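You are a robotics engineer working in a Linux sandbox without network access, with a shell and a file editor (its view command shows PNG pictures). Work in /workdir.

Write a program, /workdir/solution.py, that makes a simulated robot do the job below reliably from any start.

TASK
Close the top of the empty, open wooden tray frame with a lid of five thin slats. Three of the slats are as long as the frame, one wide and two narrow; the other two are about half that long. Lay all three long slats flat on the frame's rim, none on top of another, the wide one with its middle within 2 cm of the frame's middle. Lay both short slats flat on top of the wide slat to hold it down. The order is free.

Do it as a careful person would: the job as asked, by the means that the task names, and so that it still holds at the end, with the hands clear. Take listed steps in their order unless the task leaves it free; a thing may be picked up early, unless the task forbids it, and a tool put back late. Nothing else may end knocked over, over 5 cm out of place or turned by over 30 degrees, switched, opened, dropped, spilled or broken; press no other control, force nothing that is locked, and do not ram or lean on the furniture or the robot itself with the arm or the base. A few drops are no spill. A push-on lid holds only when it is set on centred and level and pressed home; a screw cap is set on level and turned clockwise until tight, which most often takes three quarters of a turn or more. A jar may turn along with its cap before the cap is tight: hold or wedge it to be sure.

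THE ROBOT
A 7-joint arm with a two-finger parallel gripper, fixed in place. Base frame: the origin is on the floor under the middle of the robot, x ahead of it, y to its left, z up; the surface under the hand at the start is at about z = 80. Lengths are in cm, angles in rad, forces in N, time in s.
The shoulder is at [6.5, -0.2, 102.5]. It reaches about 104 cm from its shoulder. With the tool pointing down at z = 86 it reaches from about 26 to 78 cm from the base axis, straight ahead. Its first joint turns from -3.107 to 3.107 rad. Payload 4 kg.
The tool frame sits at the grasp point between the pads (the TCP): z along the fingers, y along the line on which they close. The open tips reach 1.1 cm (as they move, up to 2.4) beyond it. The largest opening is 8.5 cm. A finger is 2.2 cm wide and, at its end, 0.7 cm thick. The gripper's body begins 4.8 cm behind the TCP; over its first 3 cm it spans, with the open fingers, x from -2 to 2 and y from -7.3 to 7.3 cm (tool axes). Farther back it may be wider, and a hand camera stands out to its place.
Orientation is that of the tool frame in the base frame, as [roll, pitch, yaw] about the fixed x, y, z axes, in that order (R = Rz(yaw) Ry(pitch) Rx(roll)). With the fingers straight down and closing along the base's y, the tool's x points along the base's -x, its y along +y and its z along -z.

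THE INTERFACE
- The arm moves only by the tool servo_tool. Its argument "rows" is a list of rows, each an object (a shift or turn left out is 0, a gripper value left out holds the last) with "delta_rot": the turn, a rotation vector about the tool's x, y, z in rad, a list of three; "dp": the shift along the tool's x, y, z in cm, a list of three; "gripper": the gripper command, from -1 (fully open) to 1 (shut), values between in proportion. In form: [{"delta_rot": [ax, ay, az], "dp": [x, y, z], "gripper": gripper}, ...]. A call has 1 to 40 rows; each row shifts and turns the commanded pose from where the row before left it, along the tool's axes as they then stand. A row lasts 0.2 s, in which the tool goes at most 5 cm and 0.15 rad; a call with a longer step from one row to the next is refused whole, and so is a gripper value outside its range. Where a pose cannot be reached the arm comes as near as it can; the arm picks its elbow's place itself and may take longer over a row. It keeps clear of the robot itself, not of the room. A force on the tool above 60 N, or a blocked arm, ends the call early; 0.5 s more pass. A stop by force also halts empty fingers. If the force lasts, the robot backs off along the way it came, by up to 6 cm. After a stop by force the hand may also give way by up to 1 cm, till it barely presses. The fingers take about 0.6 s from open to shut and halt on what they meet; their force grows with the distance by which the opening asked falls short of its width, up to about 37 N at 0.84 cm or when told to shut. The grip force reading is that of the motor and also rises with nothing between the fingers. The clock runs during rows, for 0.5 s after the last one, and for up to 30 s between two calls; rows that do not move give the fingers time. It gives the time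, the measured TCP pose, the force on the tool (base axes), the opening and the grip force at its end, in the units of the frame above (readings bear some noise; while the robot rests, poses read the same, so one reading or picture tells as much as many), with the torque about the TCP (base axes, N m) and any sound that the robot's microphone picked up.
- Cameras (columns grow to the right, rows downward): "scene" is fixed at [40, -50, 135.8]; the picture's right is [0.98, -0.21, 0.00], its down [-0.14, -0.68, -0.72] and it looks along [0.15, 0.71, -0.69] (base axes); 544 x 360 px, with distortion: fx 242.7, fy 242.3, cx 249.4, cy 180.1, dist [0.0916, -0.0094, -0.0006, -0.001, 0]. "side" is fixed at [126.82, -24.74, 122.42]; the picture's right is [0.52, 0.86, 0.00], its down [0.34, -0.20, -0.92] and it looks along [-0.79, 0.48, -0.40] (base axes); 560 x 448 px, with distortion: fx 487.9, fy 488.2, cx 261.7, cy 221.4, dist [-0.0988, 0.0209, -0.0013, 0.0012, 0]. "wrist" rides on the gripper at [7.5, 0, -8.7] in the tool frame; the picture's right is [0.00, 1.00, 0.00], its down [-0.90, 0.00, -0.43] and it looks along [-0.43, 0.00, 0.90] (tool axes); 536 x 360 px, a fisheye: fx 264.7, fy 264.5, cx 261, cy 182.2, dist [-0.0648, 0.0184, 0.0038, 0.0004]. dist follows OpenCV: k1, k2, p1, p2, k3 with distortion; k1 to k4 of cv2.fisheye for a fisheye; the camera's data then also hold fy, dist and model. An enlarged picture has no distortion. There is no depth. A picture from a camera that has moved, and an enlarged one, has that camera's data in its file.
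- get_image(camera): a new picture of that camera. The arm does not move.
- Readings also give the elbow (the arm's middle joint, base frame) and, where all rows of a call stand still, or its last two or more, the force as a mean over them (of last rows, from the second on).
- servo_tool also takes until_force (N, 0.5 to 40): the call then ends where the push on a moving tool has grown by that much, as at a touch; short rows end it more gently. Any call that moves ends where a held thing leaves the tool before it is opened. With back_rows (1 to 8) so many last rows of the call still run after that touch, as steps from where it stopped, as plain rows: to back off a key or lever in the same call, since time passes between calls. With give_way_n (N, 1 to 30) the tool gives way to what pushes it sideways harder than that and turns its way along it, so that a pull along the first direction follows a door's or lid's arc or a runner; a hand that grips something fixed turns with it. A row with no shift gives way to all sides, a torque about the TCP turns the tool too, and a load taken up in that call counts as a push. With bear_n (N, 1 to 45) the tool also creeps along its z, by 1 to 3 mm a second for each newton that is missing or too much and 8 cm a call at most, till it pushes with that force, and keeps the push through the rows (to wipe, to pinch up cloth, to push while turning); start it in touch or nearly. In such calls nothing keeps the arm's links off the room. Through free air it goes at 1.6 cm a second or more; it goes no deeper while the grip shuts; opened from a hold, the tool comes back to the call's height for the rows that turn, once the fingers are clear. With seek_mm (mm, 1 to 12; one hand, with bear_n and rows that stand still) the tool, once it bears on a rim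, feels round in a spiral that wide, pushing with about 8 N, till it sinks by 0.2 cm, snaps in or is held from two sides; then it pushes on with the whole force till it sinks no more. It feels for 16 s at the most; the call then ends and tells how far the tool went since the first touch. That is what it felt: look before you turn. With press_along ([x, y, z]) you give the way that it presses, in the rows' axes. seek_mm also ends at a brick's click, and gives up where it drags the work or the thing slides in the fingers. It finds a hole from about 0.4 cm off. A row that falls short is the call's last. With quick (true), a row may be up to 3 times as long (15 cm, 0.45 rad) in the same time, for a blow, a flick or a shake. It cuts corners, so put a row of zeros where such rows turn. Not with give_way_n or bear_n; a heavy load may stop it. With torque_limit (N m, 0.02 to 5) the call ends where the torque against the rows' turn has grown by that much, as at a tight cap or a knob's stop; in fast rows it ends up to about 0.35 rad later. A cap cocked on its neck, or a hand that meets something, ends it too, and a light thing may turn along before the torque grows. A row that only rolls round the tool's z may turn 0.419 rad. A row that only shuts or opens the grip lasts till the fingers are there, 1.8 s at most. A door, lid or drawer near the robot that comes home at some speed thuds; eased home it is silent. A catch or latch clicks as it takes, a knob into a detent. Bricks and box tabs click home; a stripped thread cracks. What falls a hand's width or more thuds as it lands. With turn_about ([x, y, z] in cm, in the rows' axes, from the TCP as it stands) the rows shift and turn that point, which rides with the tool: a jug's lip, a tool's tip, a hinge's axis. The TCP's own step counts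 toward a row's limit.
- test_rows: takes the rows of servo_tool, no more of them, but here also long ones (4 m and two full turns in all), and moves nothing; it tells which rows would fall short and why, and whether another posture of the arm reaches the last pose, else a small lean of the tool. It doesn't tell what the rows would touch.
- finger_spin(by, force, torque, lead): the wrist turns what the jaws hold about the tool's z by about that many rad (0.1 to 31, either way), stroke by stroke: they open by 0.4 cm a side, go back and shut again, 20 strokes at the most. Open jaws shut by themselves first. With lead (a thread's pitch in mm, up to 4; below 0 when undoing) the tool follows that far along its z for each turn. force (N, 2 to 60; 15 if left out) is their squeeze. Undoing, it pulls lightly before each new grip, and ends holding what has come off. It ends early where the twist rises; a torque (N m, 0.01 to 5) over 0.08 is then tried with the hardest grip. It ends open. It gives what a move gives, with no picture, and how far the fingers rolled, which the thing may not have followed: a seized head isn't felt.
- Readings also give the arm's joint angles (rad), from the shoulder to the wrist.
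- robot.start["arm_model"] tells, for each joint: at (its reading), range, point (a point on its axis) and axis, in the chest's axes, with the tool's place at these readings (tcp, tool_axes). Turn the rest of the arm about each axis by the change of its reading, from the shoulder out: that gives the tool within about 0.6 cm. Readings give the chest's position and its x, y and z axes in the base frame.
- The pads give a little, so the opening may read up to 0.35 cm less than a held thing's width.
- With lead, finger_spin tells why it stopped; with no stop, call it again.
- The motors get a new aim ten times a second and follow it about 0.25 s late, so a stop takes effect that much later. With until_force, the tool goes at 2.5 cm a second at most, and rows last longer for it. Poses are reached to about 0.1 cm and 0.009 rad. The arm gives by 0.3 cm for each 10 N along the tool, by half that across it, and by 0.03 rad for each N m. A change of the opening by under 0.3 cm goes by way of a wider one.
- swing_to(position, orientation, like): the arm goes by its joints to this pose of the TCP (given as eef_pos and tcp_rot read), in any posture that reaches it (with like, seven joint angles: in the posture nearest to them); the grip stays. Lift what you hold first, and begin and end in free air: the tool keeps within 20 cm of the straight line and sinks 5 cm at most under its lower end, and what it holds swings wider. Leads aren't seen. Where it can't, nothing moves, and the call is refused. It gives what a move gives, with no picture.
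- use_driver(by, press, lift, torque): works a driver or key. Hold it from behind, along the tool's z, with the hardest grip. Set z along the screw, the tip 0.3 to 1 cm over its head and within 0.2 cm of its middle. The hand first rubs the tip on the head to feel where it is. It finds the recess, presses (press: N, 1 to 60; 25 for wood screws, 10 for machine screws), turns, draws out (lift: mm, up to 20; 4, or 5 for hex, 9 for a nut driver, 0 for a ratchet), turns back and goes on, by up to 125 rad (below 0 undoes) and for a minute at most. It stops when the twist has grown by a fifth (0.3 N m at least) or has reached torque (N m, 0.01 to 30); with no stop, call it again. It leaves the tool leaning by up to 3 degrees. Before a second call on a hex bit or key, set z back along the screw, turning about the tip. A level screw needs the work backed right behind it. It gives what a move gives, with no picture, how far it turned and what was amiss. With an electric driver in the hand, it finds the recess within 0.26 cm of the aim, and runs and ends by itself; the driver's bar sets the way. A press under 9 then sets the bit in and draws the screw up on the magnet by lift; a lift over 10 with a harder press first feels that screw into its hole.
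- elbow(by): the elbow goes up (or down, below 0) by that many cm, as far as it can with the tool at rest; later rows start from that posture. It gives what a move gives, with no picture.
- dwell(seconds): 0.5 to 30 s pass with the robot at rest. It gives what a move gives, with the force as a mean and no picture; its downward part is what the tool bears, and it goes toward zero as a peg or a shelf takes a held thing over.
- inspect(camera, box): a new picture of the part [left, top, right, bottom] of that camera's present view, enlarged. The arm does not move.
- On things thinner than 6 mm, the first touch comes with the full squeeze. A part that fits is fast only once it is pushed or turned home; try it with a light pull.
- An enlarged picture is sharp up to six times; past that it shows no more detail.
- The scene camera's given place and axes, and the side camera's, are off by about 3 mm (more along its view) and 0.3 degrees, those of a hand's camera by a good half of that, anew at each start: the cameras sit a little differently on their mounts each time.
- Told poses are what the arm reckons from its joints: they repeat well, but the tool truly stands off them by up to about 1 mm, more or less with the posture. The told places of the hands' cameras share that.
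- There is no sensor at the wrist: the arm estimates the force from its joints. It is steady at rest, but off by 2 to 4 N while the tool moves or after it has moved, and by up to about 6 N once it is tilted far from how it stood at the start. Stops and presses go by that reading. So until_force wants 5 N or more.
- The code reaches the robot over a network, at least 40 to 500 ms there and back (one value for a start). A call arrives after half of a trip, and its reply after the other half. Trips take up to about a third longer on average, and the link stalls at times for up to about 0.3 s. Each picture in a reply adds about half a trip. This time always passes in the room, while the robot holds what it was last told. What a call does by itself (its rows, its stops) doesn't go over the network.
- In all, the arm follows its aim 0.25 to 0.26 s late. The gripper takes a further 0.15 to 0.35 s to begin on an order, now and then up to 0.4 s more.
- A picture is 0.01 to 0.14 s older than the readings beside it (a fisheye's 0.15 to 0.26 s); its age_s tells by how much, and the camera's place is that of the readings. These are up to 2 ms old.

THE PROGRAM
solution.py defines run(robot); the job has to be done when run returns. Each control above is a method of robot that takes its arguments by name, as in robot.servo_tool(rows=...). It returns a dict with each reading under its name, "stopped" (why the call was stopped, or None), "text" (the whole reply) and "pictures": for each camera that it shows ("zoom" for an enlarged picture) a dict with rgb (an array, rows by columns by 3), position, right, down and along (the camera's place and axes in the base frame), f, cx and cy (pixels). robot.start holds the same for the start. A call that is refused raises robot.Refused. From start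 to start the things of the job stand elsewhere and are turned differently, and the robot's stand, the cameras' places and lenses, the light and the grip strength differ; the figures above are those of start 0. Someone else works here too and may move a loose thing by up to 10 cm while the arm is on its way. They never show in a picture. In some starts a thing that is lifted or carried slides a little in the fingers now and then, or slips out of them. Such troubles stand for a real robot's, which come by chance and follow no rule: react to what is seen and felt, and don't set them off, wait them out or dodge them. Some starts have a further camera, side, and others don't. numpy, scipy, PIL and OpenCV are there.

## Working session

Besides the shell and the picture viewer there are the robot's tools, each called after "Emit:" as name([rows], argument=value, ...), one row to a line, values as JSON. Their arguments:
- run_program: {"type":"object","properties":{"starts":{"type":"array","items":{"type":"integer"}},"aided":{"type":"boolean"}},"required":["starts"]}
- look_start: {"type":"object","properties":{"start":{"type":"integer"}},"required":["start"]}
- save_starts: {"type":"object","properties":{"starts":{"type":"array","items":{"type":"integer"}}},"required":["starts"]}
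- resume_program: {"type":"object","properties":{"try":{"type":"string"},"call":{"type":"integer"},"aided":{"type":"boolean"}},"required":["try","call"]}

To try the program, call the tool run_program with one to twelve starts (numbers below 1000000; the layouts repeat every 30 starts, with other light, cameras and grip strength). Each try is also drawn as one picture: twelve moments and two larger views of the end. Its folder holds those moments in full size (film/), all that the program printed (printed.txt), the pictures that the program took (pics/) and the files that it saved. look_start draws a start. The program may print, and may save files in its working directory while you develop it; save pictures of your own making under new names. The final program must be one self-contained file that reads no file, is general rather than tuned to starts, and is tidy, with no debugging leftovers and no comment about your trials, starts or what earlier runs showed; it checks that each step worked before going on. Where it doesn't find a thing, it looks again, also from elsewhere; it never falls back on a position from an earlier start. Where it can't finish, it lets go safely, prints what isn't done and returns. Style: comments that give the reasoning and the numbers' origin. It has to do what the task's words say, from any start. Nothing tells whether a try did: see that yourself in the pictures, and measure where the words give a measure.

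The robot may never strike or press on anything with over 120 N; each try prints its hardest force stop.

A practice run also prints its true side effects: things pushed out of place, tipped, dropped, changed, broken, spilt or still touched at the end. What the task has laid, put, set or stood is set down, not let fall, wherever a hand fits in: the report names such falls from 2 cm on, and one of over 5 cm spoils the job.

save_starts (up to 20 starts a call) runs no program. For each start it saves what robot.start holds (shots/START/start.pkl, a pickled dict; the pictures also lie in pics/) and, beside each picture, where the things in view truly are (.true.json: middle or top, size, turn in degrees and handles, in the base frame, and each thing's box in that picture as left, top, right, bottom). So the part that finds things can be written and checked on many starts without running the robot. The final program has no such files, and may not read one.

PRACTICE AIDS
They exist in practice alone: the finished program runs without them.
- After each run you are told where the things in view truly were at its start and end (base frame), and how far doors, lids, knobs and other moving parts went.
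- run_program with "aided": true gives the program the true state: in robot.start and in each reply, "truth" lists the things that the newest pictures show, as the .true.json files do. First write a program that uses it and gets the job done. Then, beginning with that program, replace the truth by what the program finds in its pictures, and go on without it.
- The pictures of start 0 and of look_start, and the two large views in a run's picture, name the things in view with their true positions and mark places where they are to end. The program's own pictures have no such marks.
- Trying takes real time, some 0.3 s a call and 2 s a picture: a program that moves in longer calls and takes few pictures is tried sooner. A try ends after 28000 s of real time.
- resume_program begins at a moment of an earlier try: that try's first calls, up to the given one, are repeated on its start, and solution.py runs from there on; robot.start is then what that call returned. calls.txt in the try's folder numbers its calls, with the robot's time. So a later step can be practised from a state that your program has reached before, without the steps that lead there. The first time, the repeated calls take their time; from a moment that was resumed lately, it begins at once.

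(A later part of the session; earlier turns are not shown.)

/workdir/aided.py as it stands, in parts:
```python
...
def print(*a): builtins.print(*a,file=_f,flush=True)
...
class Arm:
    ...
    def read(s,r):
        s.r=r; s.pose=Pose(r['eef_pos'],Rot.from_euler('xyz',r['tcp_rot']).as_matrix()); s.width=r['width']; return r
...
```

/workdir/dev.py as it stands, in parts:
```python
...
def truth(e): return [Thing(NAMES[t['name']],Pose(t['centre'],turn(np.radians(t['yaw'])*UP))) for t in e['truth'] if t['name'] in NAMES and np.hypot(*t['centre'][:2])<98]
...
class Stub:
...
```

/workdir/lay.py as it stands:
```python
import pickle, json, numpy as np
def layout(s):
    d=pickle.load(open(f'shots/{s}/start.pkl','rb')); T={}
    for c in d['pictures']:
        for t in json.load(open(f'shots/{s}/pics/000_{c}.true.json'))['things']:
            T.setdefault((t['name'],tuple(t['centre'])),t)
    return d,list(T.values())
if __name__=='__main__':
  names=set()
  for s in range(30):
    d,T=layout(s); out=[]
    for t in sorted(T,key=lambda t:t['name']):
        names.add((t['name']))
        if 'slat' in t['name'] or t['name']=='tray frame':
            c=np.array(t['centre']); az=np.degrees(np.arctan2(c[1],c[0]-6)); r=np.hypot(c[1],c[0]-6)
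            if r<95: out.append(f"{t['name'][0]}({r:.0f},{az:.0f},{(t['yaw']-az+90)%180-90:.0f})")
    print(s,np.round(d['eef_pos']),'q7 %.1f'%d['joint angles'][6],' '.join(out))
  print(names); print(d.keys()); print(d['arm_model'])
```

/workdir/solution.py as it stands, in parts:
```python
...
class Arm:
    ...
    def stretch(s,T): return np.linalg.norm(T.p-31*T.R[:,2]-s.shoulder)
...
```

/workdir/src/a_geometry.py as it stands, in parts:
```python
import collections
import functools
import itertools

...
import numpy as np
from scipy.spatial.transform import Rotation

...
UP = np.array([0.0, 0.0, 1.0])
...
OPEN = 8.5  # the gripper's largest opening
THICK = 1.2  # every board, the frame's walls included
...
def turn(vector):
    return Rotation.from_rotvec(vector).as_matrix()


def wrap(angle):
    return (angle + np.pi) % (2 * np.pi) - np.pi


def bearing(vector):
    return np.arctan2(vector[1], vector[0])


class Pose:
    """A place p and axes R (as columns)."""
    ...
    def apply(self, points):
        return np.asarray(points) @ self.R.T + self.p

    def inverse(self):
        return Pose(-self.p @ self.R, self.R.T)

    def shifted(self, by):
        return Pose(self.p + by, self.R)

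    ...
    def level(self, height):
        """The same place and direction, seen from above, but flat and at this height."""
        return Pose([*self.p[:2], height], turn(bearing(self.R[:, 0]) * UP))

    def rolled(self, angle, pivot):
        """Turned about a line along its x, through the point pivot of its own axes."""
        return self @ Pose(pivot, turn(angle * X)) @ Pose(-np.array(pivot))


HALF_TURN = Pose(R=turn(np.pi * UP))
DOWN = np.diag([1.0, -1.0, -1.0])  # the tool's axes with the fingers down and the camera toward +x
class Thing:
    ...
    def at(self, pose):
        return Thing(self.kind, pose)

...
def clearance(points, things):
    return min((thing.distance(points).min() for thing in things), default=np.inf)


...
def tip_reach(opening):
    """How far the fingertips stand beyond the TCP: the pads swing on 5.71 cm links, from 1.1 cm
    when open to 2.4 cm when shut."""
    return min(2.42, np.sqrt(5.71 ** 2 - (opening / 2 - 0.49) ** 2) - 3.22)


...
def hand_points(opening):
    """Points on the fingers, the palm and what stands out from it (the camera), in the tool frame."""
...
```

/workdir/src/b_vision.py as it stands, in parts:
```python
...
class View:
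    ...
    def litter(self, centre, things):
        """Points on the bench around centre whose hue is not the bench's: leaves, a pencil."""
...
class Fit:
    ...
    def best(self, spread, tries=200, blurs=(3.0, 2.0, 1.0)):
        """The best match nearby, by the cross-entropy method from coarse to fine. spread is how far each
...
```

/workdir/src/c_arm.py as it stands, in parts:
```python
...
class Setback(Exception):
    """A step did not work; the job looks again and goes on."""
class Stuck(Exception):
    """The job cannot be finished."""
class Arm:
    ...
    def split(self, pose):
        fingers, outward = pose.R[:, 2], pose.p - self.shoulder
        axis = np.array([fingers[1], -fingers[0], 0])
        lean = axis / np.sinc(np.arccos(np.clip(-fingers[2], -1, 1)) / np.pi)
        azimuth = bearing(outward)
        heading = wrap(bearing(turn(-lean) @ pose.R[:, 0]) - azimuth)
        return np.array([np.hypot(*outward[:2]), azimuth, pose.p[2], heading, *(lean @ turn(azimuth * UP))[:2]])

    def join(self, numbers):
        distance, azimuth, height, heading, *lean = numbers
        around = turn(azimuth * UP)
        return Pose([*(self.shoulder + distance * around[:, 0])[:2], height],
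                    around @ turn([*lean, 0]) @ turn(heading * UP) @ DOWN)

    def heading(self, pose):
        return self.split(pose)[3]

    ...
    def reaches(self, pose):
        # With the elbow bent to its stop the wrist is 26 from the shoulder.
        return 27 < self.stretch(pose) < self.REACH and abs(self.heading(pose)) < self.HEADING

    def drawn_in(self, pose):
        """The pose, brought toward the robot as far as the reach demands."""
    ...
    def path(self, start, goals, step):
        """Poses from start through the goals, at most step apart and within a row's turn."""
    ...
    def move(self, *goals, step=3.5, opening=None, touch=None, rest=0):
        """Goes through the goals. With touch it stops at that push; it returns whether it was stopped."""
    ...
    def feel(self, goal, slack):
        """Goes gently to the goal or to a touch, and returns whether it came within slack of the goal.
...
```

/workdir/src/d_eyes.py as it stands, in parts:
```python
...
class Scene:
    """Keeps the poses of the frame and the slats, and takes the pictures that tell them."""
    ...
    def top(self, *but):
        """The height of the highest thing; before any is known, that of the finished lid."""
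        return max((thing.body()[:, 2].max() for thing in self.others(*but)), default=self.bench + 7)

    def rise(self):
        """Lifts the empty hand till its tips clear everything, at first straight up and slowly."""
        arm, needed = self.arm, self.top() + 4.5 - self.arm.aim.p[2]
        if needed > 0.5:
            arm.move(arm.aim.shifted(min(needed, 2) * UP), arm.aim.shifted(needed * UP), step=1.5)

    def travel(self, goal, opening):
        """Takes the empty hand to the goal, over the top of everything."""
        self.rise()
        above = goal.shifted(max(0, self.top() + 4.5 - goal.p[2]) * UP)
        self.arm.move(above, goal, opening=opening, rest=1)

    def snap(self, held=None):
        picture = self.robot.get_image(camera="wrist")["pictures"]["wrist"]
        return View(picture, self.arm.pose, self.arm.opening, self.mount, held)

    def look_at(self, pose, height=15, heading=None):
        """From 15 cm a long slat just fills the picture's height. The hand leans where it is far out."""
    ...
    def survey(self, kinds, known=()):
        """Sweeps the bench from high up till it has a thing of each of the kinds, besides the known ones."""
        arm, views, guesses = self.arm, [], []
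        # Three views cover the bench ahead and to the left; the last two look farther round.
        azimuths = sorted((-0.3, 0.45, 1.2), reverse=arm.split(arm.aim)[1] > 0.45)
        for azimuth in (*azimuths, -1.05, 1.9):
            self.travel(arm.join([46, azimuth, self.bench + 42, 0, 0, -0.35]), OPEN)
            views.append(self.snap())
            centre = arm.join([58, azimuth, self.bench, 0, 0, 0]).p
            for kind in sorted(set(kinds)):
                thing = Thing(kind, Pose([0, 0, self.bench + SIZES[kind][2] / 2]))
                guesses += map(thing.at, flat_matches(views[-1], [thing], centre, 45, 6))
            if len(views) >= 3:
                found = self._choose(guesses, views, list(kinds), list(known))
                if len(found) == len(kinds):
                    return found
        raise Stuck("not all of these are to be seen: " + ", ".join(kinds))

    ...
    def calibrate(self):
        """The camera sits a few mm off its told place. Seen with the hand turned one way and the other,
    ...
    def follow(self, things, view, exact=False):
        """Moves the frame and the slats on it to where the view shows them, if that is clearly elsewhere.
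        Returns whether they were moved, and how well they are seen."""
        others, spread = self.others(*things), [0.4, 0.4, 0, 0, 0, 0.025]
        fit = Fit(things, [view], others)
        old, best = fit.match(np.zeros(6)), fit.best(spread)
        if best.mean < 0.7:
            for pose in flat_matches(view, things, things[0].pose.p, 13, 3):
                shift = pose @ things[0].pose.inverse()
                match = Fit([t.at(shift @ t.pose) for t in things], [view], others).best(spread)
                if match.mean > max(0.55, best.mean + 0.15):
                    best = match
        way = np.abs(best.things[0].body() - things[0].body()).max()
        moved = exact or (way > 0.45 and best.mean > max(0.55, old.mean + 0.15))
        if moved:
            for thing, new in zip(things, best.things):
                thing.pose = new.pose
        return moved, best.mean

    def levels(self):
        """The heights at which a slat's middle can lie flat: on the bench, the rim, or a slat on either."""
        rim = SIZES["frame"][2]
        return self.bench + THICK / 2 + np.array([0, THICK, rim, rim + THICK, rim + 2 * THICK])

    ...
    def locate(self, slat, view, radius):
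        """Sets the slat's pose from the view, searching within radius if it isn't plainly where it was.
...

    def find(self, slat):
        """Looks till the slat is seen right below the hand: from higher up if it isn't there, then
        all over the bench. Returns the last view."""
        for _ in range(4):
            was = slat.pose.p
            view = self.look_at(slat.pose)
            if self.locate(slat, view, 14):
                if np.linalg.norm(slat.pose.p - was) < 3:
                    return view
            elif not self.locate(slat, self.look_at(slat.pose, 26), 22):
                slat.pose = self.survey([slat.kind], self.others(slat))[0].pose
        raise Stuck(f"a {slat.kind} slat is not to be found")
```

View /workdir/v/sheet.png

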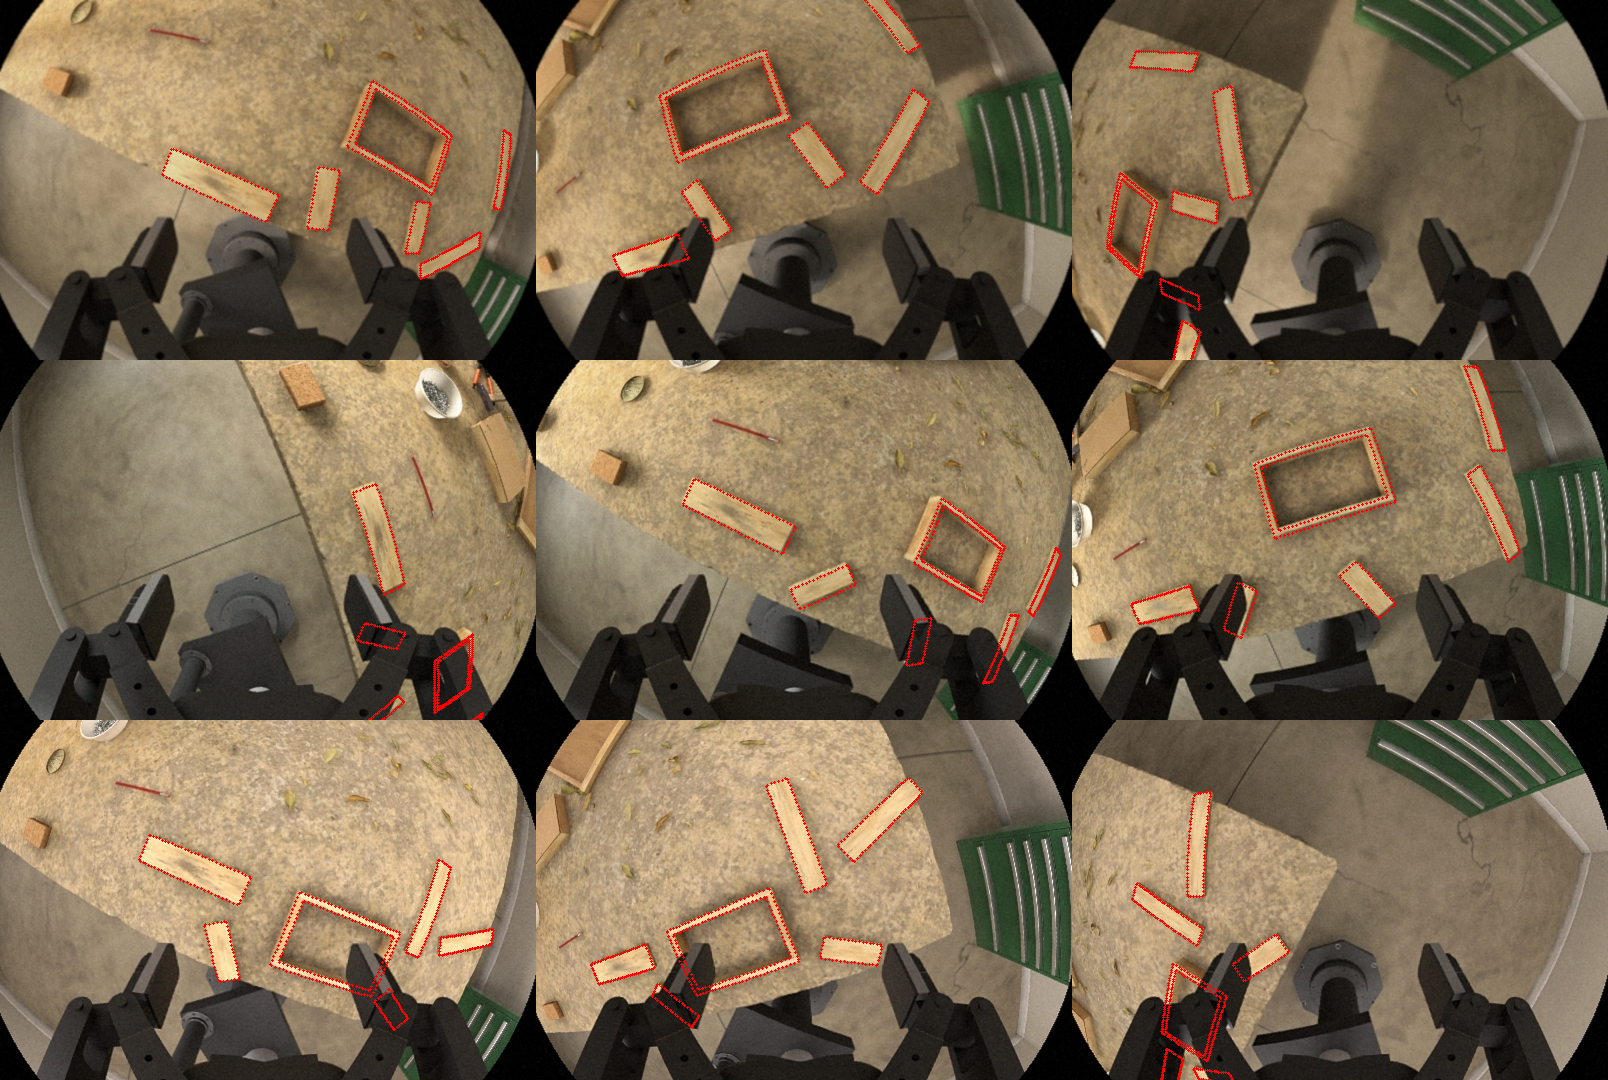

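```bash
cd /workdir && python3 - <<'E'
d=open('src/d_eyes.py').read()
d=d.replace('''        # Three views cover the bench ahead and to the left; the last two look farther round.
        azimuths = sorted((-0.3, 0.45, 1.2), reverse=arm.split(arm.aim)[1] > 0.45)
        for azimuth in (*azimuths, -1.05, 1.9):
            self.travel(arm.join([46, azimuth, self.bench + 42, 0, 0, -0.35]), OPEN)''','''        # A view takes in the bench from 25 to 98 cm out. Four cover what lies ahead and to the left,
        # where the hand starts; the last two look farther round.
        azimuths = sorted((-0.45, 0.15, 0.75, 1.35), reverse=bool(arm.split(arm.aim)[1] > 0.45))
        for azimuth in (*azimuths, -1.05, 1.95):
            self.travel(arm.join([44, azimuth, self.bench + 48, 0, 0, -0.45]), OPEN)''')
d=d.replace("arm.join([58, azimuth","arm.join([60, azimuth").replace("if len(views) >= 3:","if len(views) >= len(azimuths):")
open('src/d_eyes.py','w').write(d)
E
cat > src/e_hand.py <<'E'


# ---------------------------------------------------------------- handling one slat

RELEASE = 0.5  # the fingers open this much to let go; a smaller change would go by way of a wide opening


class Hand:
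    """Picks slats up, sets them down and slides them, keeping the fingers clear of everything else."""

    def __init__(self, arm, scene):
        self.arm, self.scene = arm, scene
        self.litter = np.zeros((0, 3))
        self.grip = None  # while a slat is held: the tool's pose in the slat's axes

    def clear(self, tool, opening, slat, margin):
        points = tool.apply(hand_points(opening))
        return points[:, 2].min() > self.scene.bench + 0.02 and clearance(points, self.scene.others(slat)) > margin

    def litter_near(self, points):
        """A measure of how much litter lies within 1 cm of the points that are low enough to touch it."""
        points = points[points[:, 2] < self.scene.bench + 2]
        if not len(points) or not len(self.litter):
            return 0
        gaps = cKDTree(points[:, :2]).query(self.litter[:, :2])[0]
        return min(1, (gaps < 1).sum() / 8)  # eight points are half a square cm

    # ---- planning

    def landing(self, slat, grip, places):
        """The tool's pose that sets the slat down on one of the places, and where the slat then lies.
        A roll about its lower edge brings the wrist within reach, or lifts a finger over a neighbour."""
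        options = []
        for (cost, place, support), roll in itertools.product(places, np.radians(np.arange(-24, 25, 2))):
            edge = np.clip(-np.sign(roll) * slat.half[1], *support)
            for half_turn in (Pose(), HALF_TURN):
                tool = place.rolled(roll, [0, edge, -THICK / 2]) @ half_turn @ grip
                if self.arm.reaches(tool.shifted(UP)):
                    options.append((cost + 6 * abs(roll) + 0.3 * abs(self.arm.heading(tool)), tool, place))
        for _, tool, place in sorted(options, key=lambda option: option[0]):
            if self.clear(tool, 2 * slat.half[1] + RELEASE, slat, 0.08):
                return tool, place
        return None

    def grasp(self, slat, pose, places):
        """The best way to take the slat, if it lay at pose, such that it can be set down too:
        (the tool's pose, that pose in the slat's axes, the opening), or None."""
        width, options = 2 * slat.half[1], []
        offsets = [x for x in (0, 2, -2, 4, -4, 6, -6, 8, -8) if abs(x) < slat.half[0] - 2]
        for tilt, offset in itertools.product(np.radians([0, 10, 20, 30, 40]), offsets):
            # Tilting along the slat brings the wrist nearer. The lowest corner of the shut
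            # fingers stays 0.15 above the slat's underside.
            axes = DOWN @ turn(tilt * Y)
            tip = np.array([offset, 0, 0.15 + 1.1 * np.sin(tilt) - THICK / 2])
            grip = Pose(tip - tip_reach(width) * axes[:, 2], axes)
            # A slight roll gains a little more reach; the slat follows it as the fingers shut.
            for roll, half_turn in itertools.product(np.radians([0, 4, -4, 8, -8]), (Pose(), HALF_TURN)):
                tool = pose.rolled(roll, [0, -np.sign(roll) * width / 2, -THICK / 2]) @ half_turn @ grip
                if self.arm.reaches(tool):
                    for spare, penalty in ((1.8, 0), (1.0, 1.0)):
                        cost = 4 * tilt + 0.25 * abs(offset) + 12 * abs(roll) + 0.3 * abs(self.arm.heading(tool))
                        cost += penalty + 3 * self.litter_near(tool.apply(hand_points(width + spare)))
                        options.append((cost, tool, grip, width + spare))
        lands = functools.lru_cache(None)(lambda grip: self.landing(slat, grip, places))
        for _, tool, grip, opening in sorted(options, key=lambda option: option[0]):
            if self.clear(tool, opening, slat, 0.35) and lands(grip):
                return tool, grip, opening
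        return None

    def stroke(self, slat, way, distance):
        """How to slide a flat slat by distance along the level direction way, with the sides of the
        fingers: (the tool's first and last pose, the opening), or None. Two fingers keep it straight."""
        along, across = np.abs(way @ slat.pose.R)[:2]
        depth, openings = (slat.half[1], (7.5, 4.0)) if across > along else (slat.half[0], (2.0, 0.0))
        outward = np.sign(way @ (slat.pose.p - self.arm.shoulder))
        for opening, tilt in itertools.product(openings, np.radians(np.arange(0, 50, 5))):
            axes = turn(bearing(outward * way) * UP) @ DOWN @ turn(tilt * Y)
            # The outline of a fingertip, with its lowest point 0.3 above the slat's underside,
            # tells where it meets the slat.
            tip = np.array([(x, 0, tip_reach(opening) - z) for x in np.linspace(-1.1, 1.1, 12)
                            for z in np.linspace(0, 2, 21)]) @ axes.T
            height = 0.3 - THICK / 2 - tip[:, 2].min()
            lead = (tip[tip[:, 2] + height < THICK / 2] @ way).max()
            touch = Pose(slat.pose.p - (depth + lead) * way + height * UP, axes)
            # A slat that lies askew comes nearer to one of the fingers.
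            first = touch.shifted(-(0.8 + (opening / 2 + 1.5) * min(along, across)) * way)
            last = touch.shifted(distance * way)
            tools = [Pose(p, axes) for p in np.linspace(first.p, last.p, 6)]
            if all(self.arm.reaches(tool.shifted(UP)) and self.clear(tool, opening, slat, 0.15) for tool in tools):
                return first, last, opening
        return None

    # ---- acting

    def slide(self, slat, way, distance, stroke):
        arm, (first, last, opening) = self.arm, stroke
        self.scene.travel(first.shifted(2 * UP), opening)
        if not arm.feel(first, 0.4):
            raise Setback("the fingers met something on their way down")
        arm.move(last, step=0.3, touch=10)
        slat.pose = slat.pose.shifted(max(0, distance - (last.p - arm.pose.p) @ way) * way)
        arm.move(arm.aim.shifted(-0.5 * way))

    def free(self, slat, places):
        """Slides a slat that can't be taken where it lies to the nearest place where it can, keeping off
        the litter and, as the bench's edges aren't known, toward the other things."""
        others = self.scene.others(slat)
        middle = np.mean([thing.pose.p for thing in others], axis=0)
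        options = []
        for way, distance in itertools.product((X, -X, Y, -Y), range(3, 14, 2)):
            way = slat.pose.R @ way
            swept = np.vstack([slat.body() + way * gone for gone in range(2, distance + 1)])
            if clearance(swept, others) > 0.5:
                cost = distance + 0.7 * np.linalg.norm(slat.pose.p + distance * way - middle)
                options.append((cost + 15 * self.litter_near(swept), way, distance))
        for _, way, distance in sorted(options, key=lambda option: option[0]):
            stroke = self.stroke(slat, way, distance)
            # A slide may end 1 cm short.
            if stroke and self.grasp(slat, slat.pose.shifted((distance - 1) * way), places):
                return self.slide(slat, way, distance, stroke)
        raise Stuck(f"a {slat.kind} slat lies where the hand can't take it")

    def pick(self, slat, places):
        arm, scene, doubted = self.arm, self.scene, np.zeros(3)
        for _ in range(6):
            view = scene.find(slat)
            scene.update_near(slat, view)
            self.litter = view.litter(np.array([*slat.pose.p[:2], scene.bench + 0.2]), [slat, *scene.others(slat)])
            grasp = self.grasp(slat, slat.pose, places)
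            if not grasp:
                if slat.pose.p[2] > scene.bench + THICK:
                    raise Stuck(f"a {slat.kind} slat has fallen where the hand can't take it")
                self.free(slat, places)
                continue
            tool, grip, opening = grasp
            scene.travel(tool.shifted(4 * UP), opening)
            # The slat may have been moved while the hand came down, so it gets a last look from close by.
            shift = scene.confirm(slat, scene.snap())
            if shift or np.linalg.norm(slat.pose.p - doubted) < 0.5:
                break
            doubted = slat.pose.p
        else:
            raise Setback("the slat was not where it had been seen")
        tool = (shift or Pose()) @ tool
        arm.move(tool.shifted(1.6 * UP), step=1.2)
        if not arm.feel(tool, 0.45):
            raise Setback("the fingers met something on their way down")
        arm.grip(0)
        if not self.holds(slat):
            arm.grip(opening)
            raise Setback("the fingers missed the slat")
        # Where the hand stopped short, it holds the slat that much higher up.
        self.grip = grip.shifted([0, 0, arm.pose.p[2] - tool.p[2]])

    def holds(self, slat):
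        return abs(self.arm.opening - 2 * slat.half[1]) < 0.45  # the pads give by up to 0.35

    def bring(self, slat, *goals, step=3.0):
        """Moves the held slat, and keeps track of it."""
        try:
            self.arm.move(*goals, step=step, rest=1)
        finally:
            self.track(slat)

    def track(self, slat):
        slat.pose = self.arm.pose @ self.grip.inverse()
        if not self.holds(slat):
            slat.pose, self.grip = slat.pose.level(self.scene.levels()[0]), None
            raise Setback("the slat slipped out of the fingers")

    def carry(self, slat, tool):
        """Carries the slat to above the tool's pose: low over the open bench, and 2.5 cm above everything
        else, which leaves room for it to sag in the fingers."""
        arm, others = self.arm, self.scene.others(slat)

        def body(pose):
            return slat.at(pose @ self.grip.inverse()).body()

        def raised(pose):
            return arm.drawn_in(pose.shifted(max(2, self.scene.top(slat) + 2.5 - body(pose)[:, 2].min()) * UP))

        lifted, above = arm.drawn_in(arm.aim.shifted(3.5 * UP)), raised(tool)
        for share in (0.6, 0.4, 0.2, 0):
            climbed = raised(arm.join((1 - share) * arm.split(lifted) + share * arm.split(above)).shifted(-9 * UP))
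            if all(clearance(body(pose), others) > 2 for pose in arm.path(lifted, [climbed], 1.5)):
                break
        self.bring(slat, lifted, step=1.2)
        self.bring(slat, climbed, above)

    def set_down(self, slat, tool, place):
        """Lowers the slat till it is borne, and lets go. It may have slid down in the fingers by 1 cm."""
        self.bring(slat, tool.shifted(1.8 * UP), step=1.2)
        self.arm.feel(tool.shifted(-0.5 * UP), 1.5)
        self.track(slat)
        self.arm.grip(2 * slat.half[1] + RELEASE)
        slat.pose, self.grip = place, None
E
cat > src/f_job.py <<'E'


# ---------------------------------------------------------------- the job

class Slat(Thing):
    """A slat with its slot (x, y in the frame's axes, y away from the robot)."""

    def __init__(self, thing, slot):
        super().__init__(thing.kind, thing.pose)
        self.slot, self.home, self.nudges = slot, thing.pose, 0


class Job:
    """The long slats are 15.2 cm wide together, on a frame of 15, which leaves no room for a finger
    between them. So each is set down beside its slot and then slid up to its neighbour, from the far
    side to the near one. The short slats go end to end along the wide one."""

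    def __init__(self, robot):
        self.arm = Arm(robot)
        self.scene = Scene(robot, self.arm)
        self.hand = Hand(self.arm, self.scene)

    def begin(self):
        scene = self.scene
        for _ in range(3):
            scene.frame, scene.slats = None, []
            scene.frame, *scene.slats = scene.survey(["frame", "wide", "narrow", "narrow", "short", "short"])
            if scene.calibrate():
                break
        else:
            raise Stuck("the frame is not seen well enough")
        frame = scene.frame
        if frame.pose.R[:, 1] @ (frame.pose.p - self.arm.shoulder) < 0:
            frame.pose = frame.pose @ HALF_TURN
        wide, narrow, short = ([s for s in scene.slats if s.kind == kind] for kind in ("wide", "narrow", "short"))
        # The nearer narrow slat goes first: it allows the handier grip, which the far slot needs, and
        # makes room to slide the other. Each short slat goes to the end that is nearer to it.
        narrow.sort(key=lambda slat: self.arm.split(slat.pose)[0])
        short.sort(key=lambda slat: slat.pose.p @ frame.pose.R[:, 0])
        # The narrow slots are 0.1 cm too tight, so that the slats end up touching.
        scene.slats = [Slat(narrow[0], (0, 5.2)), Slat(wide[0], (0, 0)), Slat(narrow[1], (0, -5.2)),
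                       Slat(short[0], (-6.7, 0)), Slat(short[1], (6.7, 0))]

    def slot_pose(self, slat):
        frame, (x, y) = self.scene.frame, slat.slot
        if slat.kind != "short":
            return frame.pose @ Pose([x, y, frame.half[2] + THICK / 2])
        wide = frame.pose.inverse().apply(self.scene.slats[1].pose.p)
        return frame.pose @ Pose([x, np.clip(wide[1], -2, 2), frame.half[2] + 1.5 * THICK])

    def error(self, slat):
        """How far a slat is off its slot: along, across and in angle; endless unless it is flat at its height."""
        off = self.slot_pose(slat).inverse() @ slat.pose
        if abs(off.p[2]) > 0.3 or off.slope > 0.03:
            return np.full(3, np.inf)
        return np.array([*off.p[:2], wrap(2 * bearing(off.R[:, 0])) / 2])

    def laid(self, slat):
        """Whether it lies as the task asks. A long slat's ends then rest on the 1.2 cm thick walls."""
        return (np.abs(self.error(slat)) < ((1.5, 1.0, 0.12) if slat.kind == "short" else (1.0, 1.6, 0.09))).all()

    def on_frame(self, slat):
        return clearance(slat.body(), [self.scene.frame]) < (0.3 if slat.pose.p[2] < self.scene.bench + THICK else 3)

    def places(self, slat):
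        """Where the slat may be set down for its slot: (cost, pose, from which y to which it is borne).
        Its middle stays 0.9 cm inside the frame's edge."""
        slot, y, side = self.slot_pose(slat), slat.slot[1], self.scene.frame.half[1]
        if slat.kind == "short":
            return [(0, slot, (-np.inf, np.inf))]
        shifts = [gap if y > 0 else -gap for gap in (0, 0.7, 1.35, 1.9, 2.4, 3.0)]
        return [(0.3 * abs(shift), slot @ Pose([0, shift, 0]), (-side - y - shift, side - y - shift))
                for shift in shifts if abs(y + shift) < side - 0.9]

    def follow_frame(self, view, but):
        """Whether the view shows that the frame, with what is laid on it, has been moved."""
        laid = [slat for slat in self.scene.slats if slat is not but and self.laid(slat)]
        return self.scene.follow([self.scene.frame, *laid], view)

    def check_lid(self, newest):
        """Looks where the slats on the frame are, the newest first."""
        scene = self.scene
        view = scene.look_at(scene.frame.pose.shifted(3 * UP))
        self.follow_frame(view, newest)
        far, wide, near = scene.slats[:3]
        for slat in sorted(scene.slats, key=lambda slat: (slat is not newest, slat is wide)):
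            # Between its neighbours the wide slat shows no edges, and has no room to move either.
            flanked = slat is wide and all(abs(self.error(other)[1]) < 0.6 for other in (far, near))
            if self.on_frame(slat) and not (flanked and self.laid(wide)) and not scene.locate(slat, view, 12):
                scene.find(slat)

    def lay(self, slat):
        hand, scene = self.hand, self.scene
        hand.pick(slat, self.places(slat))
        if not self.on_frame(slat):
            slat.home = slat.pose
        for _ in range(3):
            landing = hand.landing(slat, hand.grip, self.places(slat))
            if not landing:
                raise Setback("the slot can't be reached with this grip")
            hand.carry(slat, landing[0])
            # The frame may have been moved while the slat was on its way.
            if not self.follow_frame(scene.snap(held=slat), slat):
                hand.set_down(slat, *landing)
                return self.check_lid(slat)
        raise Setback("the frame was not where it had been seen")

    def put_back(self, slat):
        """Takes a slat back to where it lay on the bench."""
        hand, home = self.hand, [(0, slat.home, (-np.inf, np.inf))]
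        if not hand.grip:
            hand.pick(slat, home)
        landing = hand.landing(slat, hand.grip, home)
        if not landing:
            raise Stuck(f"there is no room to put a {slat.kind} slat back")
        hand.carry(slat, landing[0])
        hand.set_down(slat, *landing)

    def nudge(self, slat):
        """Slides a long slat that lies on the rim into its slot. Returns whether there was that to do."""
        along, across, angle = self.error(slat)
        if slat.kind == "short" or slat.nudges >= 3 or abs(along) > 1.3 or abs(across) > 4 or abs(angle) > 0.2:
            return False
        axes = self.scene.frame.pose.R
        wanted = [(-np.sign(along) * axes[:, 0], abs(along))] if abs(along) > 0.7 else []
        if abs(across) > 0.45 or abs(angle) > 0.035:
            wanted.append((-np.sign(across) * axes[:, 1], abs(across)))
        for way, distance in wanted:
            stroke = self.hand.stroke(slat, way, distance)
            if stroke:
                slat.nudges += 1
                self.hand.slide(slat, way, distance, stroke)
                self.check_lid(slat)
                return True
        return False

    def step(self):
        """Does the next thing that the lid lacks. Returns False once it lacks nothing."""
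        slats = self.scene.slats
        for index, slat in enumerate(slats):
            self.current = slat
            if self.nudge(slat):
                return True
            if not self.laid(slat):
                strays = [later for later in slats[index + 1:] if self.on_frame(later) and not self.laid(later)]
                if strays:
                    self.current = max(strays, key=lambda stray: stray.pose.p[2])
                    self.put_back(self.current)
                    self.check_lid(None)
                else:
                    slat.nudges = 0
                    self.lay(slat)
                return True
        return False

    def recover(self, slat):
        if self.hand.grip:
            self.put_back(slat)
        self.scene.find(slat)
        self.check_lid(None)

    def run(self):
        self.begin()
        trouble = False
        for _ in range(30):  # five slats and two slides take seven steps
            try:
                if trouble:
                    trouble = False
                    self.recover(self.current)
                elif not self.step():
                    return
            except Setback as setback:
                print(f"Setback with a {self.current.kind} slat: {setback}")
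                trouble = True
        raise Stuck("too many setbacks")

    def let_go(self):
        """Sets down what the hand still holds, right where it is, and takes the hand clear."""
        arm = self.arm
        if self.hand.grip:
            arm.feel(arm.aim.shifted((self.scene.bench + 1.7 - arm.aim.p[2]) * UP), 0.5)
            arm.grip(min(OPEN, arm.opening + 2 * RELEASE))
        self.scene.rise()


def run(robot):
    job = Job(robot)
    try:
        job.run()
        print("The lid is laid.")
    except (Stuck, Setback, robot.Refused) as reason:
        left = [slat.kind for slat in job.scene.slats if not isinstance(slat, Slat) or not job.laid(slat)]
        print(f"Not finished, as {reason}. Slats not laid: {', '.join(left) or 'all'}.")
        with contextlib.suppress(Setback, robot.Refused):
            job.let_go()
E
python3 - <<'E'
a=open('/workdir/src/a_geometry.py').read()
a=a.replace("import collections\n","import collections\nimport contextlib\n").replace("from scipy.spatial.transform","from scipy.spatial import cKDTree\nfrom scipy.spatial.transform")
open('/workdir/src/a_geometry.py','w').write(a)
d=open('/workdir/src/d_eyes.py').read()
d=d.replace('''        Returns whether they were moved, and how well they are seen."""''','''        Returns whether they were moved."""''').replace("        return moved, best.mean\n","        return moved\n")
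d=d.replace('''    def find(self, slat):''','''    def update_near(self, slat, view):
        """Corrects the places of the slats that lie on the bench around this one."""
        for other in self.slats:
            if other is not slat and other.pose.p[2] < self.bench + THICK and clearance(other.body(), [slat]) < 12:
                match = Fit([other], [view], self.others(other)).best([0.5, 0.5, 0, 0, 0, 0.03])
                if match.mean > 0.7 and match.weakest > 0.3:
                    other.pose = match.things[0].pose

    def confirm(self, slat, view):
        """The small shift that brings the slat to where the view shows it, or None if it isn't there."""
        match = Fit([slat], [view], self.others(slat)).best([0.3, 0.25, 0, 0, 0, 0.015], blurs=(4.0, 2.5, 1.5))
        pose = match.things[0].pose
        if match.mean < 0.55 or match.weakest < 0.2 or np.linalg.norm(pose.p - slat.pose.p) > 0.8:
            return None
        shift, slat.pose = pose @ slat.pose.inverse(), pose
        return shift

    def find(self, slat):''')
open('/workdir/src/d_eyes.py','w').write(d)
E
cat > t7.py <<'E'
exec(open('dev.py').read())
import sys
from lay import layout
for s in map(int,sys.argv[1:]) if sys.argv[1:] else range(30):
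    d,T=layout(s); Stub.start=d; J=Job(Stub); S=J.scene; H=J.hand; A=J.arm
    th=truth({'truth':T}); th.sort(key=lambda t:t.kind!='frame')
    S.survey=lambda k:th; S.calibrate=lambda:True; J.begin(); t0=time.time(); out=[]
    lit=[]
    for t in T:
        if t['name'] in('dry leaf','pencil'):
            a,b=t['size'][:2]; g=np.array([(x,y,0) for x in np.arange(-a/2,a/2,.25) for y in np.arange(-b/2,b/2,.25)])
            lit.append(g@turn(np.radians(t['yaw'])*UP).T+t['centre'])
    allit=np.vstack(lit) if lit else np.zeros((0,3))
    def slide(slat,way,distance,stroke):
        out.append(f"[SLIDE {distance} {(way@slat.pose.R).round().astype(int)[:2]} op{stroke[2]} t{np.degrees(stroke[0].slope):.0f} lit{H.litter_near(np.vstack([slat.body()+way*g for g in range(distance+1)])):.1f}]"); slat.pose=slat.pose.shifted(way*distance)
    H.slide=slide
    for sl in S.slats:
        H.litter=allit[np.linalg.norm(allit-sl.pose.p,axis=1)<22]
        g=H.grasp(sl,sl.pose,J.places(sl))
        if not g:
            try: H.free(sl,J.places(sl))
            except Stuck: out.append('STUCK'); break
            g=H.grasp(sl,sl.pose,J.places(sl))
        tool,grip,op=g; lt,pl=H.landing(sl,grip,J.places(sl))
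        roll=np.degrees((tool@grip.inverse()).slope); 
        txt=f"{sl.kind[:2]} t{np.degrees(grip.slope):.0f} x{grip.apply([0,0,tip_reach(2*sl.half[1])])[0]:.0f}"+(f" r{roll:.0f}" if roll>1 else '')+(' tight' if op-2*sl.half[1]<1.5 else '')+(' LIT' if H.litter_near(tool.apply(hand_points(op))) else '')
        sl.pose=pl; e=J.error(sl); txt+=f" >g{abs(e[1]):.1f} r{np.degrees((lt@grip.inverse()).slope):.0f}"
        if abs(e[1])>.3:
            st=H.stroke(sl,-np.sign(e[1])*S.frame.pose.R[:,1],abs(e[1])); txt+=' NOSTROKE' if not st else f' s{np.degrees(st[0].slope):.0f}'
            sl.pose=J.slot_pose(sl)
        out.append(txt)
    print(s,'%.0fs'%(time.time()-t0),' | '.join(out),flush=True)
E
python3 t7.py
```

```text
0 0s na t0 x0 >g0.0 r0 | wi t0 x0 >g1.9 r0 s0 | na t40 x-2 >g1.4 r8 s0 | sh t0 x0 >g0.0 r0 | sh t0 x0 >g0.0 r0
1 1s na t0 x0 >g0.0 r0 | wi t0 x0 >g1.9 r0 s0 | na t0 x0 >g1.4 r6 s0 | sh t0 x0 >g0.0 r0 | sh t0 x0 >g0.0 r0
2 0s na t0 x0 >g0.0 r0 | wi t0 x0 >g1.9 r0 s0 | na t0 x0 >g1.4 r6 s0 | sh t0 x0 >g0.0 r0 | sh t0 x0 >g0.0 r0
3 0s na t0 x0 >g0.0 r0 | wi t0 x0 >g1.9 r0 s0 | na t10 x-2 >g1.4 r6 s0 | sh t0 x0 >g0.0 r0 | sh t0 x0 >g0.0 r0
4 0s na t0 x0 >g0.0 r4 | wi t0 x0 >g1.9 r0 s0 | na t10 x0 >g1.3 r6 s0 | sh t0 x0 >g0.0 r0 | sh t0 x0 >g0.0 r0
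5 0s na t0 x0 >g0.0 r0 | wi t0 x-2 >g1.9 r0 s0 | na t0 x0 >g1.4 r6 s0 | sh t0 x0 >g0.0 r0 | sh t0 x0 >g0.0 r0
6 0s na t0 x0 >g0.0 r0 | wi t0 x0 >g1.9 r0 s0 | na t0 x0 >g1.3 r6 s0 | sh t0 x0 >g0.0 r0 | sh t0 x0 >g0.0 r0
7 0s na t0 x0 >g0.0 r0 | wi t0 x0 >g1.9 r0 s0 | na t10 x0 >g1.4 r6 s0 | sh t0 x0 >g0.0 r0 | sh t0 x0 >g0.0 r0
8 1s na t0 x0 >g0.0 r4 | wi t0 x0 >g1.9 r0 s0 | [SLIDE 5 [ 0 -1] op7.5 t30 lit0.0] | na t10 x0 r8 >g1.4 r6 s0 | sh t10 x-2 r8 >g0.0 r0 | sh t0 x0 >g0.0 r0
9 0s na t0 x0 >g0.0 r0 | wi t0 x0 >g1.9 r0 s0 | na t0 x0 >g1.4 r6 s0 | sh t0 x0 >g0.0 r0 | sh t0 x0 >g0.0 r0
10 0s na t0 x0 >g0.0 r0 | wi t0 x0 >g1.9 r0 s0 | na t30 x-2 r4 >g1.4 r8 s0 | sh t0 x0 >g0.0 r0 | sh t0 x0 >g0.0 r0
11 0s na t0 x0 >g0.0 r0 | wi t0 x0 >g1.9 r0 s0 | na t40 x-2 r4 >g1.3 r8 s0 | sh t0 x0 >g0.0 r0 | sh t0 x0 >g0.0 r0
12 0s na t0 x0 >g0.0 r0 | wi t10 x-2 r8 >g1.9 r0 s0 | na t10 x0 >g1.4 r6 s0 | sh t0 x0 >g0.0 r0 | sh t0 x0 >g0.0 r0
13 0s na t0 x0 >g0.0 r0 | wi t20 x0 >g1.9 r0 s0 | na t40 x-2 r8 >g1.4 r8 s0 | sh t0 x0 >g0.0 r0 | sh t0 x0 >g0.0 r0
14 0s na t0 x0 >g0.0 r0 | wi t0 x0 >g1.9 r0 s0 | na t0 x0 >g1.3 r6 s0 | sh t0 x0 >g0.0 r0 | sh t0 x0 >g0.0 r0
15 0s na t0 x0 >g0.0 r0 | wi t20 x0 >g1.9 r0 s0 | na t0 x0 >g1.4 r6 s0 | sh t0 x0 >g0.0 r0 | sh t0 x0 >g0.0 r0
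16 0s na t0 x0 >g0.0 r0 | wi t0 x0 >g1.9 r0 s0 | na t0 x0 >g1.4 r6 s0 | sh t0 x0 >g0.0 r0 | sh t0 x0 >g0.0 r0
17 0s na t0 x0 >g0.0 r0 | wi t0 x0 >g1.9 r0 s0 | na t0 x-2 >g1.4 r6 s0 | sh t0 x0 >g0.0 r0 | sh t0 x0 >g0.0 r0
18 1s na t0 x0 >g0.0 r0 | wi t0 x0 >g1.9 r0 s0 | na t0 x0 >g1.4 r6 s0 | sh t0 x0 >g0.0 r0 | sh t0 x0 >g0.0 r0
19 1s na t0 x0 >g0.0 r4 | wi t0 x0 >g1.9 r0 s0 | na t0 x0 >g1.4 r6 s0 | sh t0 x0 >g0.0 r0 | sh t0 x0 >g0.0 r0
20 0s na t0 x0 >g0.0 r0 | wi t0 x0 >g1.9 r0 s0 | na t0 x-2 >g1.4 r6 s0 | sh t0 x0 >g0.0 r0 | sh t0 x0 >g0.0 r0
21 0s na t0 x0 >g0.0 r0 | wi t10 x0 >g1.9 r0 s0 | na t40 x-2 r8 >g1.4 r8 s0 | sh t0 x0 >g0.0 r0 | sh t0 x0 >g0.0 r0
22 0s na t0 x0 >g0.0 r4 | wi t0 x0 >g1.9 r0 s0 | na t10 x-2 >g1.4 r6 s0 | sh t0 x0 >g0.0 r0 | sh t0 x0 >g0.0 r0
23 0s na t0 x0 >g0.0 r0 | wi t0 x0 >g1.9 r0 s0 | na t0 x0 >g1.4 r6 s0 | sh t0 x0 >g0.0 r0 | sh t0 x0 >g0.0 r0
24 0s na t0 x0 >g0.0 r0 | wi t0 x0 >g1.9 r0 s0 | na t40 x-2 >g1.3 r8 s0 | sh t10 x0 >g0.0 r0 | sh t0 x0 >g0.0 r0
25 0s na t0 x0 >g0.0 r0 | wi t10 x-2 >g1.9 r0 s0 | na t40 x0 r8 >g1.4 r8 s0 | sh t0 x0 >g0.0 r6 | sh t0 x0 >g0.0 r0
26 0s na t0 x0 >g0.0 r0 | wi t0 x0 >g1.9 r0 s0 | na t0 x0 r4 >g1.4 r6 s0 | sh t0 x0 >g0.0 r0 | sh t0 x0 >g0.0 r0
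27 0s na t0 x0 >g0.0 r0 | wi t0 x0 >g1.9 r0 s0 | na t40 x0 >g1.4 r8 s0 | sh t0 x0 >g0.0 r0 | sh t0 x0 >g0.0 r0
28 0s na t0 x2 >g0.0 r0 | wi t30 x0 >g1.9 r0 s0 | na t0 x0 >g1.4 r6 s0 | sh t0 x0 >g0.0 r0 | sh t0 x0 >g0.0 r0
29 0s na t0 x0 >g0.0 r0 | wi t0 x0 >g1.9 r0 s0 | na t30 x0 >g1.4 r8 s0 | sh t0 x0 >g0.0 r0 | sh t0 x0 >g0.0 r0
```

```bash
cd /workdir && cat > wrap.py <<'E'


# ======== development logging (not part of the final program)
import pickle
_f=open('trace.txt','w'); _log=[]; _state={'truth':None,'t':0}
np.set_printoptions(precision=2,suppress=True,linewidth=200)
def _p(*a): print(f"{_state['t']:5.0f}",*a,file=_f,flush=True)
_NAMES={'tray frame':'frame','wide slat':'wide','long slat':'narrow','short slat':'short'}
def _err(thing):
    T=[t for t in (_state['truth'] or []) if _NAMES.get(t['name'])==thing.kind]
    if not T: return ''
    t=min(T,key=lambda t:np.linalg.norm(t['centre']-thing.pose.p))
    d=(thing.pose.p-t['centre'])@thing.pose.R
    return f"err {d} {np.degrees(wrap(2*(bearing(thing.pose.R[:,0])-np.radians(t['yaw'])))/2):.1f} tilt {np.degrees(thing.pose.slope):.0f}/{t['tilt']}"+(' BAD' if np.abs(d).max()>0.5 else '')
class _Robot:
    def __init__(s,r): s.r=r; s.start=r.start; s.Refused=r.Refused; s.n=0
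    def servo_tool(s,**k):
        r=s.r.servo_tool(**k); _state['t']=r['time_s']; s.n+=1
        extra=[l[:150] for l in r['text'].split('\n') if ':' not in l or 'reach' in l or 'sound' in l or 'hear' in l]
        _p(f"    #{s.n} rows {len(k['rows'])} {k.get('until_force','')} p",np.array(r['eef_pos']),'w',r['width'],'F',r['wrist_force'],'q',np.round(r['joint angles'],1),(r['stopped'] or '')[:70],*extra)
        return r
    def get_image(s,**k):
        r=s.r.get_image(**k); _state['truth']=r.get('truth'); s.n+=1; return r
def _hook(cls,name,after=None,before=None):
    f=getattr(cls,name)
    def g(self,*a,**k):
        if before: before(self,*a,**k)
        r=f(self,*a,**k)
        if after: after(self,r,*a,**k)
        return r
    setattr(cls,name,g)
def _snap(s,v,held=None):
    import sys
    tag=sys._getframe(2).f_code.co_name
    if tag=='look_at': tag=sys._getframe(3).f_code.co_name
    _log.append(dict(tag=tag,pic=v.picture,truth=_state['truth'] or [],p=s.arm.pose.p,R=s.arm.pose.R,width=s.arm.opening,mount=s.mount,held=held and s.slats.index(held),
        model=[(t.kind,t.pose.p,t.pose.R) for t in s.others()]))
    _p(f'  PIC {len(_log)-1} {tag}')
_hook(Scene,'snap',_snap)
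_M=[]
_hook(Fit,'match',lambda s,m,*a:_M.append(m))
def _q(thing):
    ms=[m for m in _M if m.things[0].pose is thing.pose]; best=max(_M,key=lambda m:m.rank) if _M else None
    return (f"q {ms[0].mean:.2f}/{ms[0].weakest:.2f}" if ms else f"(best {best.mean:.2f}/{best.weakest:.2f})")+f" n{len(_M)}"
_clear=lambda *a,**k:_M.clear()
_hook(Scene,'survey',lambda s,r,*a:[_p('SURVEY',t.kind,t.pose.p,_q(t)) for t in r],_clear)
_hook(Scene,'calibrate',lambda s,r:_p('CALIB',r,s.mount,s.bench,_err(s.frame)))
_hook(Scene,'locate',lambda s,r,slat,*a:_p('  LOCATE',slat.kind,r,slat.pose.p,_q(slat),_err(slat)),_clear)
_hook(Scene,'confirm',lambda s,r,slat,*a:_p('  CONFIRM',r is not None,_q(slat),_err(slat)),_clear)
_hook(Scene,'follow',lambda s,r,th,*a,**k:_p('  FOLLOW',r,len(th),f'old {_M[0].mean:.2f} new {_M[1].mean:.2f}',(_M[1].things[0].pose.p-_M[0].things[0].pose.p)[:2],_q(th[0]),_err(th[0])),_clear)
_hook(Hand,'grasp',lambda s,r,slat,*a:_p('  GRASP',r and f"tilt {np.degrees(r[1].slope):.0f} x {r[1].p[0]:.1f} roll {np.degrees((r[0]@r[1].inverse()).slope):.0f} open {r[2]:.1f} h {s.arm.heading(r[0]):.1f} stretch {s.arm.stretch(r[0]):.1f}"))
_hook(Hand,'slide',before=lambda s,slat,way,d,st:_p('SLIDE',slat.kind,way,round(d,2),st[2]))
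_hook(Hand,'set_down',before=lambda s,slat,tool,place:_p(f'  SET roll {np.degrees((tool@s.grip.inverse()).slope):.0f}',tool.p))
_hook(Job,'lay',before=lambda s,slat:_p('LAY',slat.kind,slat.slot))
_hook(Job,'put_back',before=lambda s,slat:_p('PUTBACK',slat.kind))
_hook(Job,'recover',before=lambda s,slat:_p('RECOVER',slat.kind))
_hook(Job,'check_lid',lambda s,r,n:_p('LID',*[s.error(x) for x in s.scene.slats if s.on_frame(x)]))
_run=run
def run(robot):
    try: _run(_Robot(robot))
    finally: pickle.dump(_log,open('log.pkl','wb'))
E
cat > build.sh <<'E'
cd /workdir
cat src/*.py > final.py
if [ "$1" = final ]; then cp final.py solution.py; else cat final.py wrap.py > solution.py; fi
python3 -m py_compile solution.py && wc -l final.py
E
sh build.sh
```

```text
1056 final.py
```

Emit:
run_program(starts=[1,2], aided=true)

```text
start 1: the program ran to its end; ended at 305 s after 136 calls; force stops 0; side effects: none; picture: runs/008_start1/film.png
truly, at the start (base frame, cm): long slat middle [68.5, 11.5, 80.6], turned -76.0 degrees; tray frame middle [41.4, 39.2, 82.3], turned -41.0 degrees; long slat middle [51.0, 4.2, 80.6], turned 141.0 degrees; wide slat middle [19.7, 59.4, 80.6], turned 135.0 degrees; short slat middle [30.2, 22.6, 80.6], turned 76.0 degrees; short slat middle [19.0, 32.7, 80.6], turned 159.0 degrees; dry leaf middle [35.2, 59.3, 80.5], turned 71.0 degrees; pencil middle [5.7, 76.4, 80.4], turned 138.0 degrees
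truly, at the end (base frame, cm): long slat middle [38.0, 35.3, 85.2], turned 139.0 degrees; tray frame middle [41.4, 39.2, 82.3], turned -41.0 degrees; long slat middle [45.1, 43.2, 85.2], turned 139.0 degrees; wide slat middle [41.4, 39.3, 85.2], turned -41.0 degrees; short slat middle [46.3, 34.8, 86.4], turned -41.0 degrees; short slat middle [36.3, 43.6, 86.4], turned -41.0 degrees; dry leaf middle [51.4, 48.3, 80.3], turned 78.0 degrees; dry leaf middle [49.4, 55.4, 80.5], turned -16.0 degrees; dry leaf middle [35.2, 59.3, 80.5], turned 71.0 degrees; dry leaf middle [62.3, 59.0, 80.4], turned -178.0 degrees; dry leaf middle [48.1, 66.9, 80.2], turned 36.0 degrees; dry leaf middle [64.2, 61.3, 80.7], turned -78.0 degrees; dry leaf middle [72.1, 28.3, 80.2], turned 66.0 degrees; dry leaf middle [74.3, 44.3, 80.5], turned 106.0 degrees; dry leaf middle [59.6, 69.8, 80.3], turned 164.0 degrees; dry leaf middle [67.2, 65.9, 80.4], turned 82.0 degrees
Setback with a narrow slat: the slat slipped out of the fingers
Setback with a narrow slat: the slat slipped out of the fingers
The lid is laid.

start 2: the program ran to its end; ended at 237 s after 113 calls; force stops 0; side effects: none; picture: runs/008_start2/film.png
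truly, at the start (base frame, cm): long slat middle [70.9, 11.7, 80.6], turned 161.0 degrees; tray frame middle [33.4, 28.1, 82.3], turned -42.0 degrees; long slat middle [59.0, 26.2, 80.6], turned 46.0 degrees; wide slat middle [11.7, 53.6, 80.6], turned 135.0 degrees; short slat middle [42.6, 5.3, 80.6], turned -73.0 degrees; short slat middle [11.1, 35.3, 80.6], turned 80.0 degrees
truly, at the end (base frame, cm): long slat middle [30.0, 24.1, 85.2], turned 137.0 degrees; tray frame middle [33.4, 28.1, 82.3], turned -43.0 degrees; long slat middle [37.2, 32.0, 85.2], turned -42.0 degrees; wide slat middle [33.6, 28.1, 85.2], turned -42.0 degrees; short slat middle [38.5, 23.5, 86.4], turned -43.0 degrees; short slat middle [28.6, 32.6, 86.4], turned 137.0 degrees; dry leaf middle [51.4, 48.3, 80.3], turned 78.0 degrees; dry leaf middle [49.4, 55.4, 80.5], turned -16.0 degrees; dry leaf middle [35.2, 59.3, 80.5], turned 71.0 degrees; dry leaf middle [39.8, 62.2, 80.2], turned 70.0 degrees; dry leaf middle [72.1, 28.3, 80.2], turned 66.0 degrees
The lid is laid.
```

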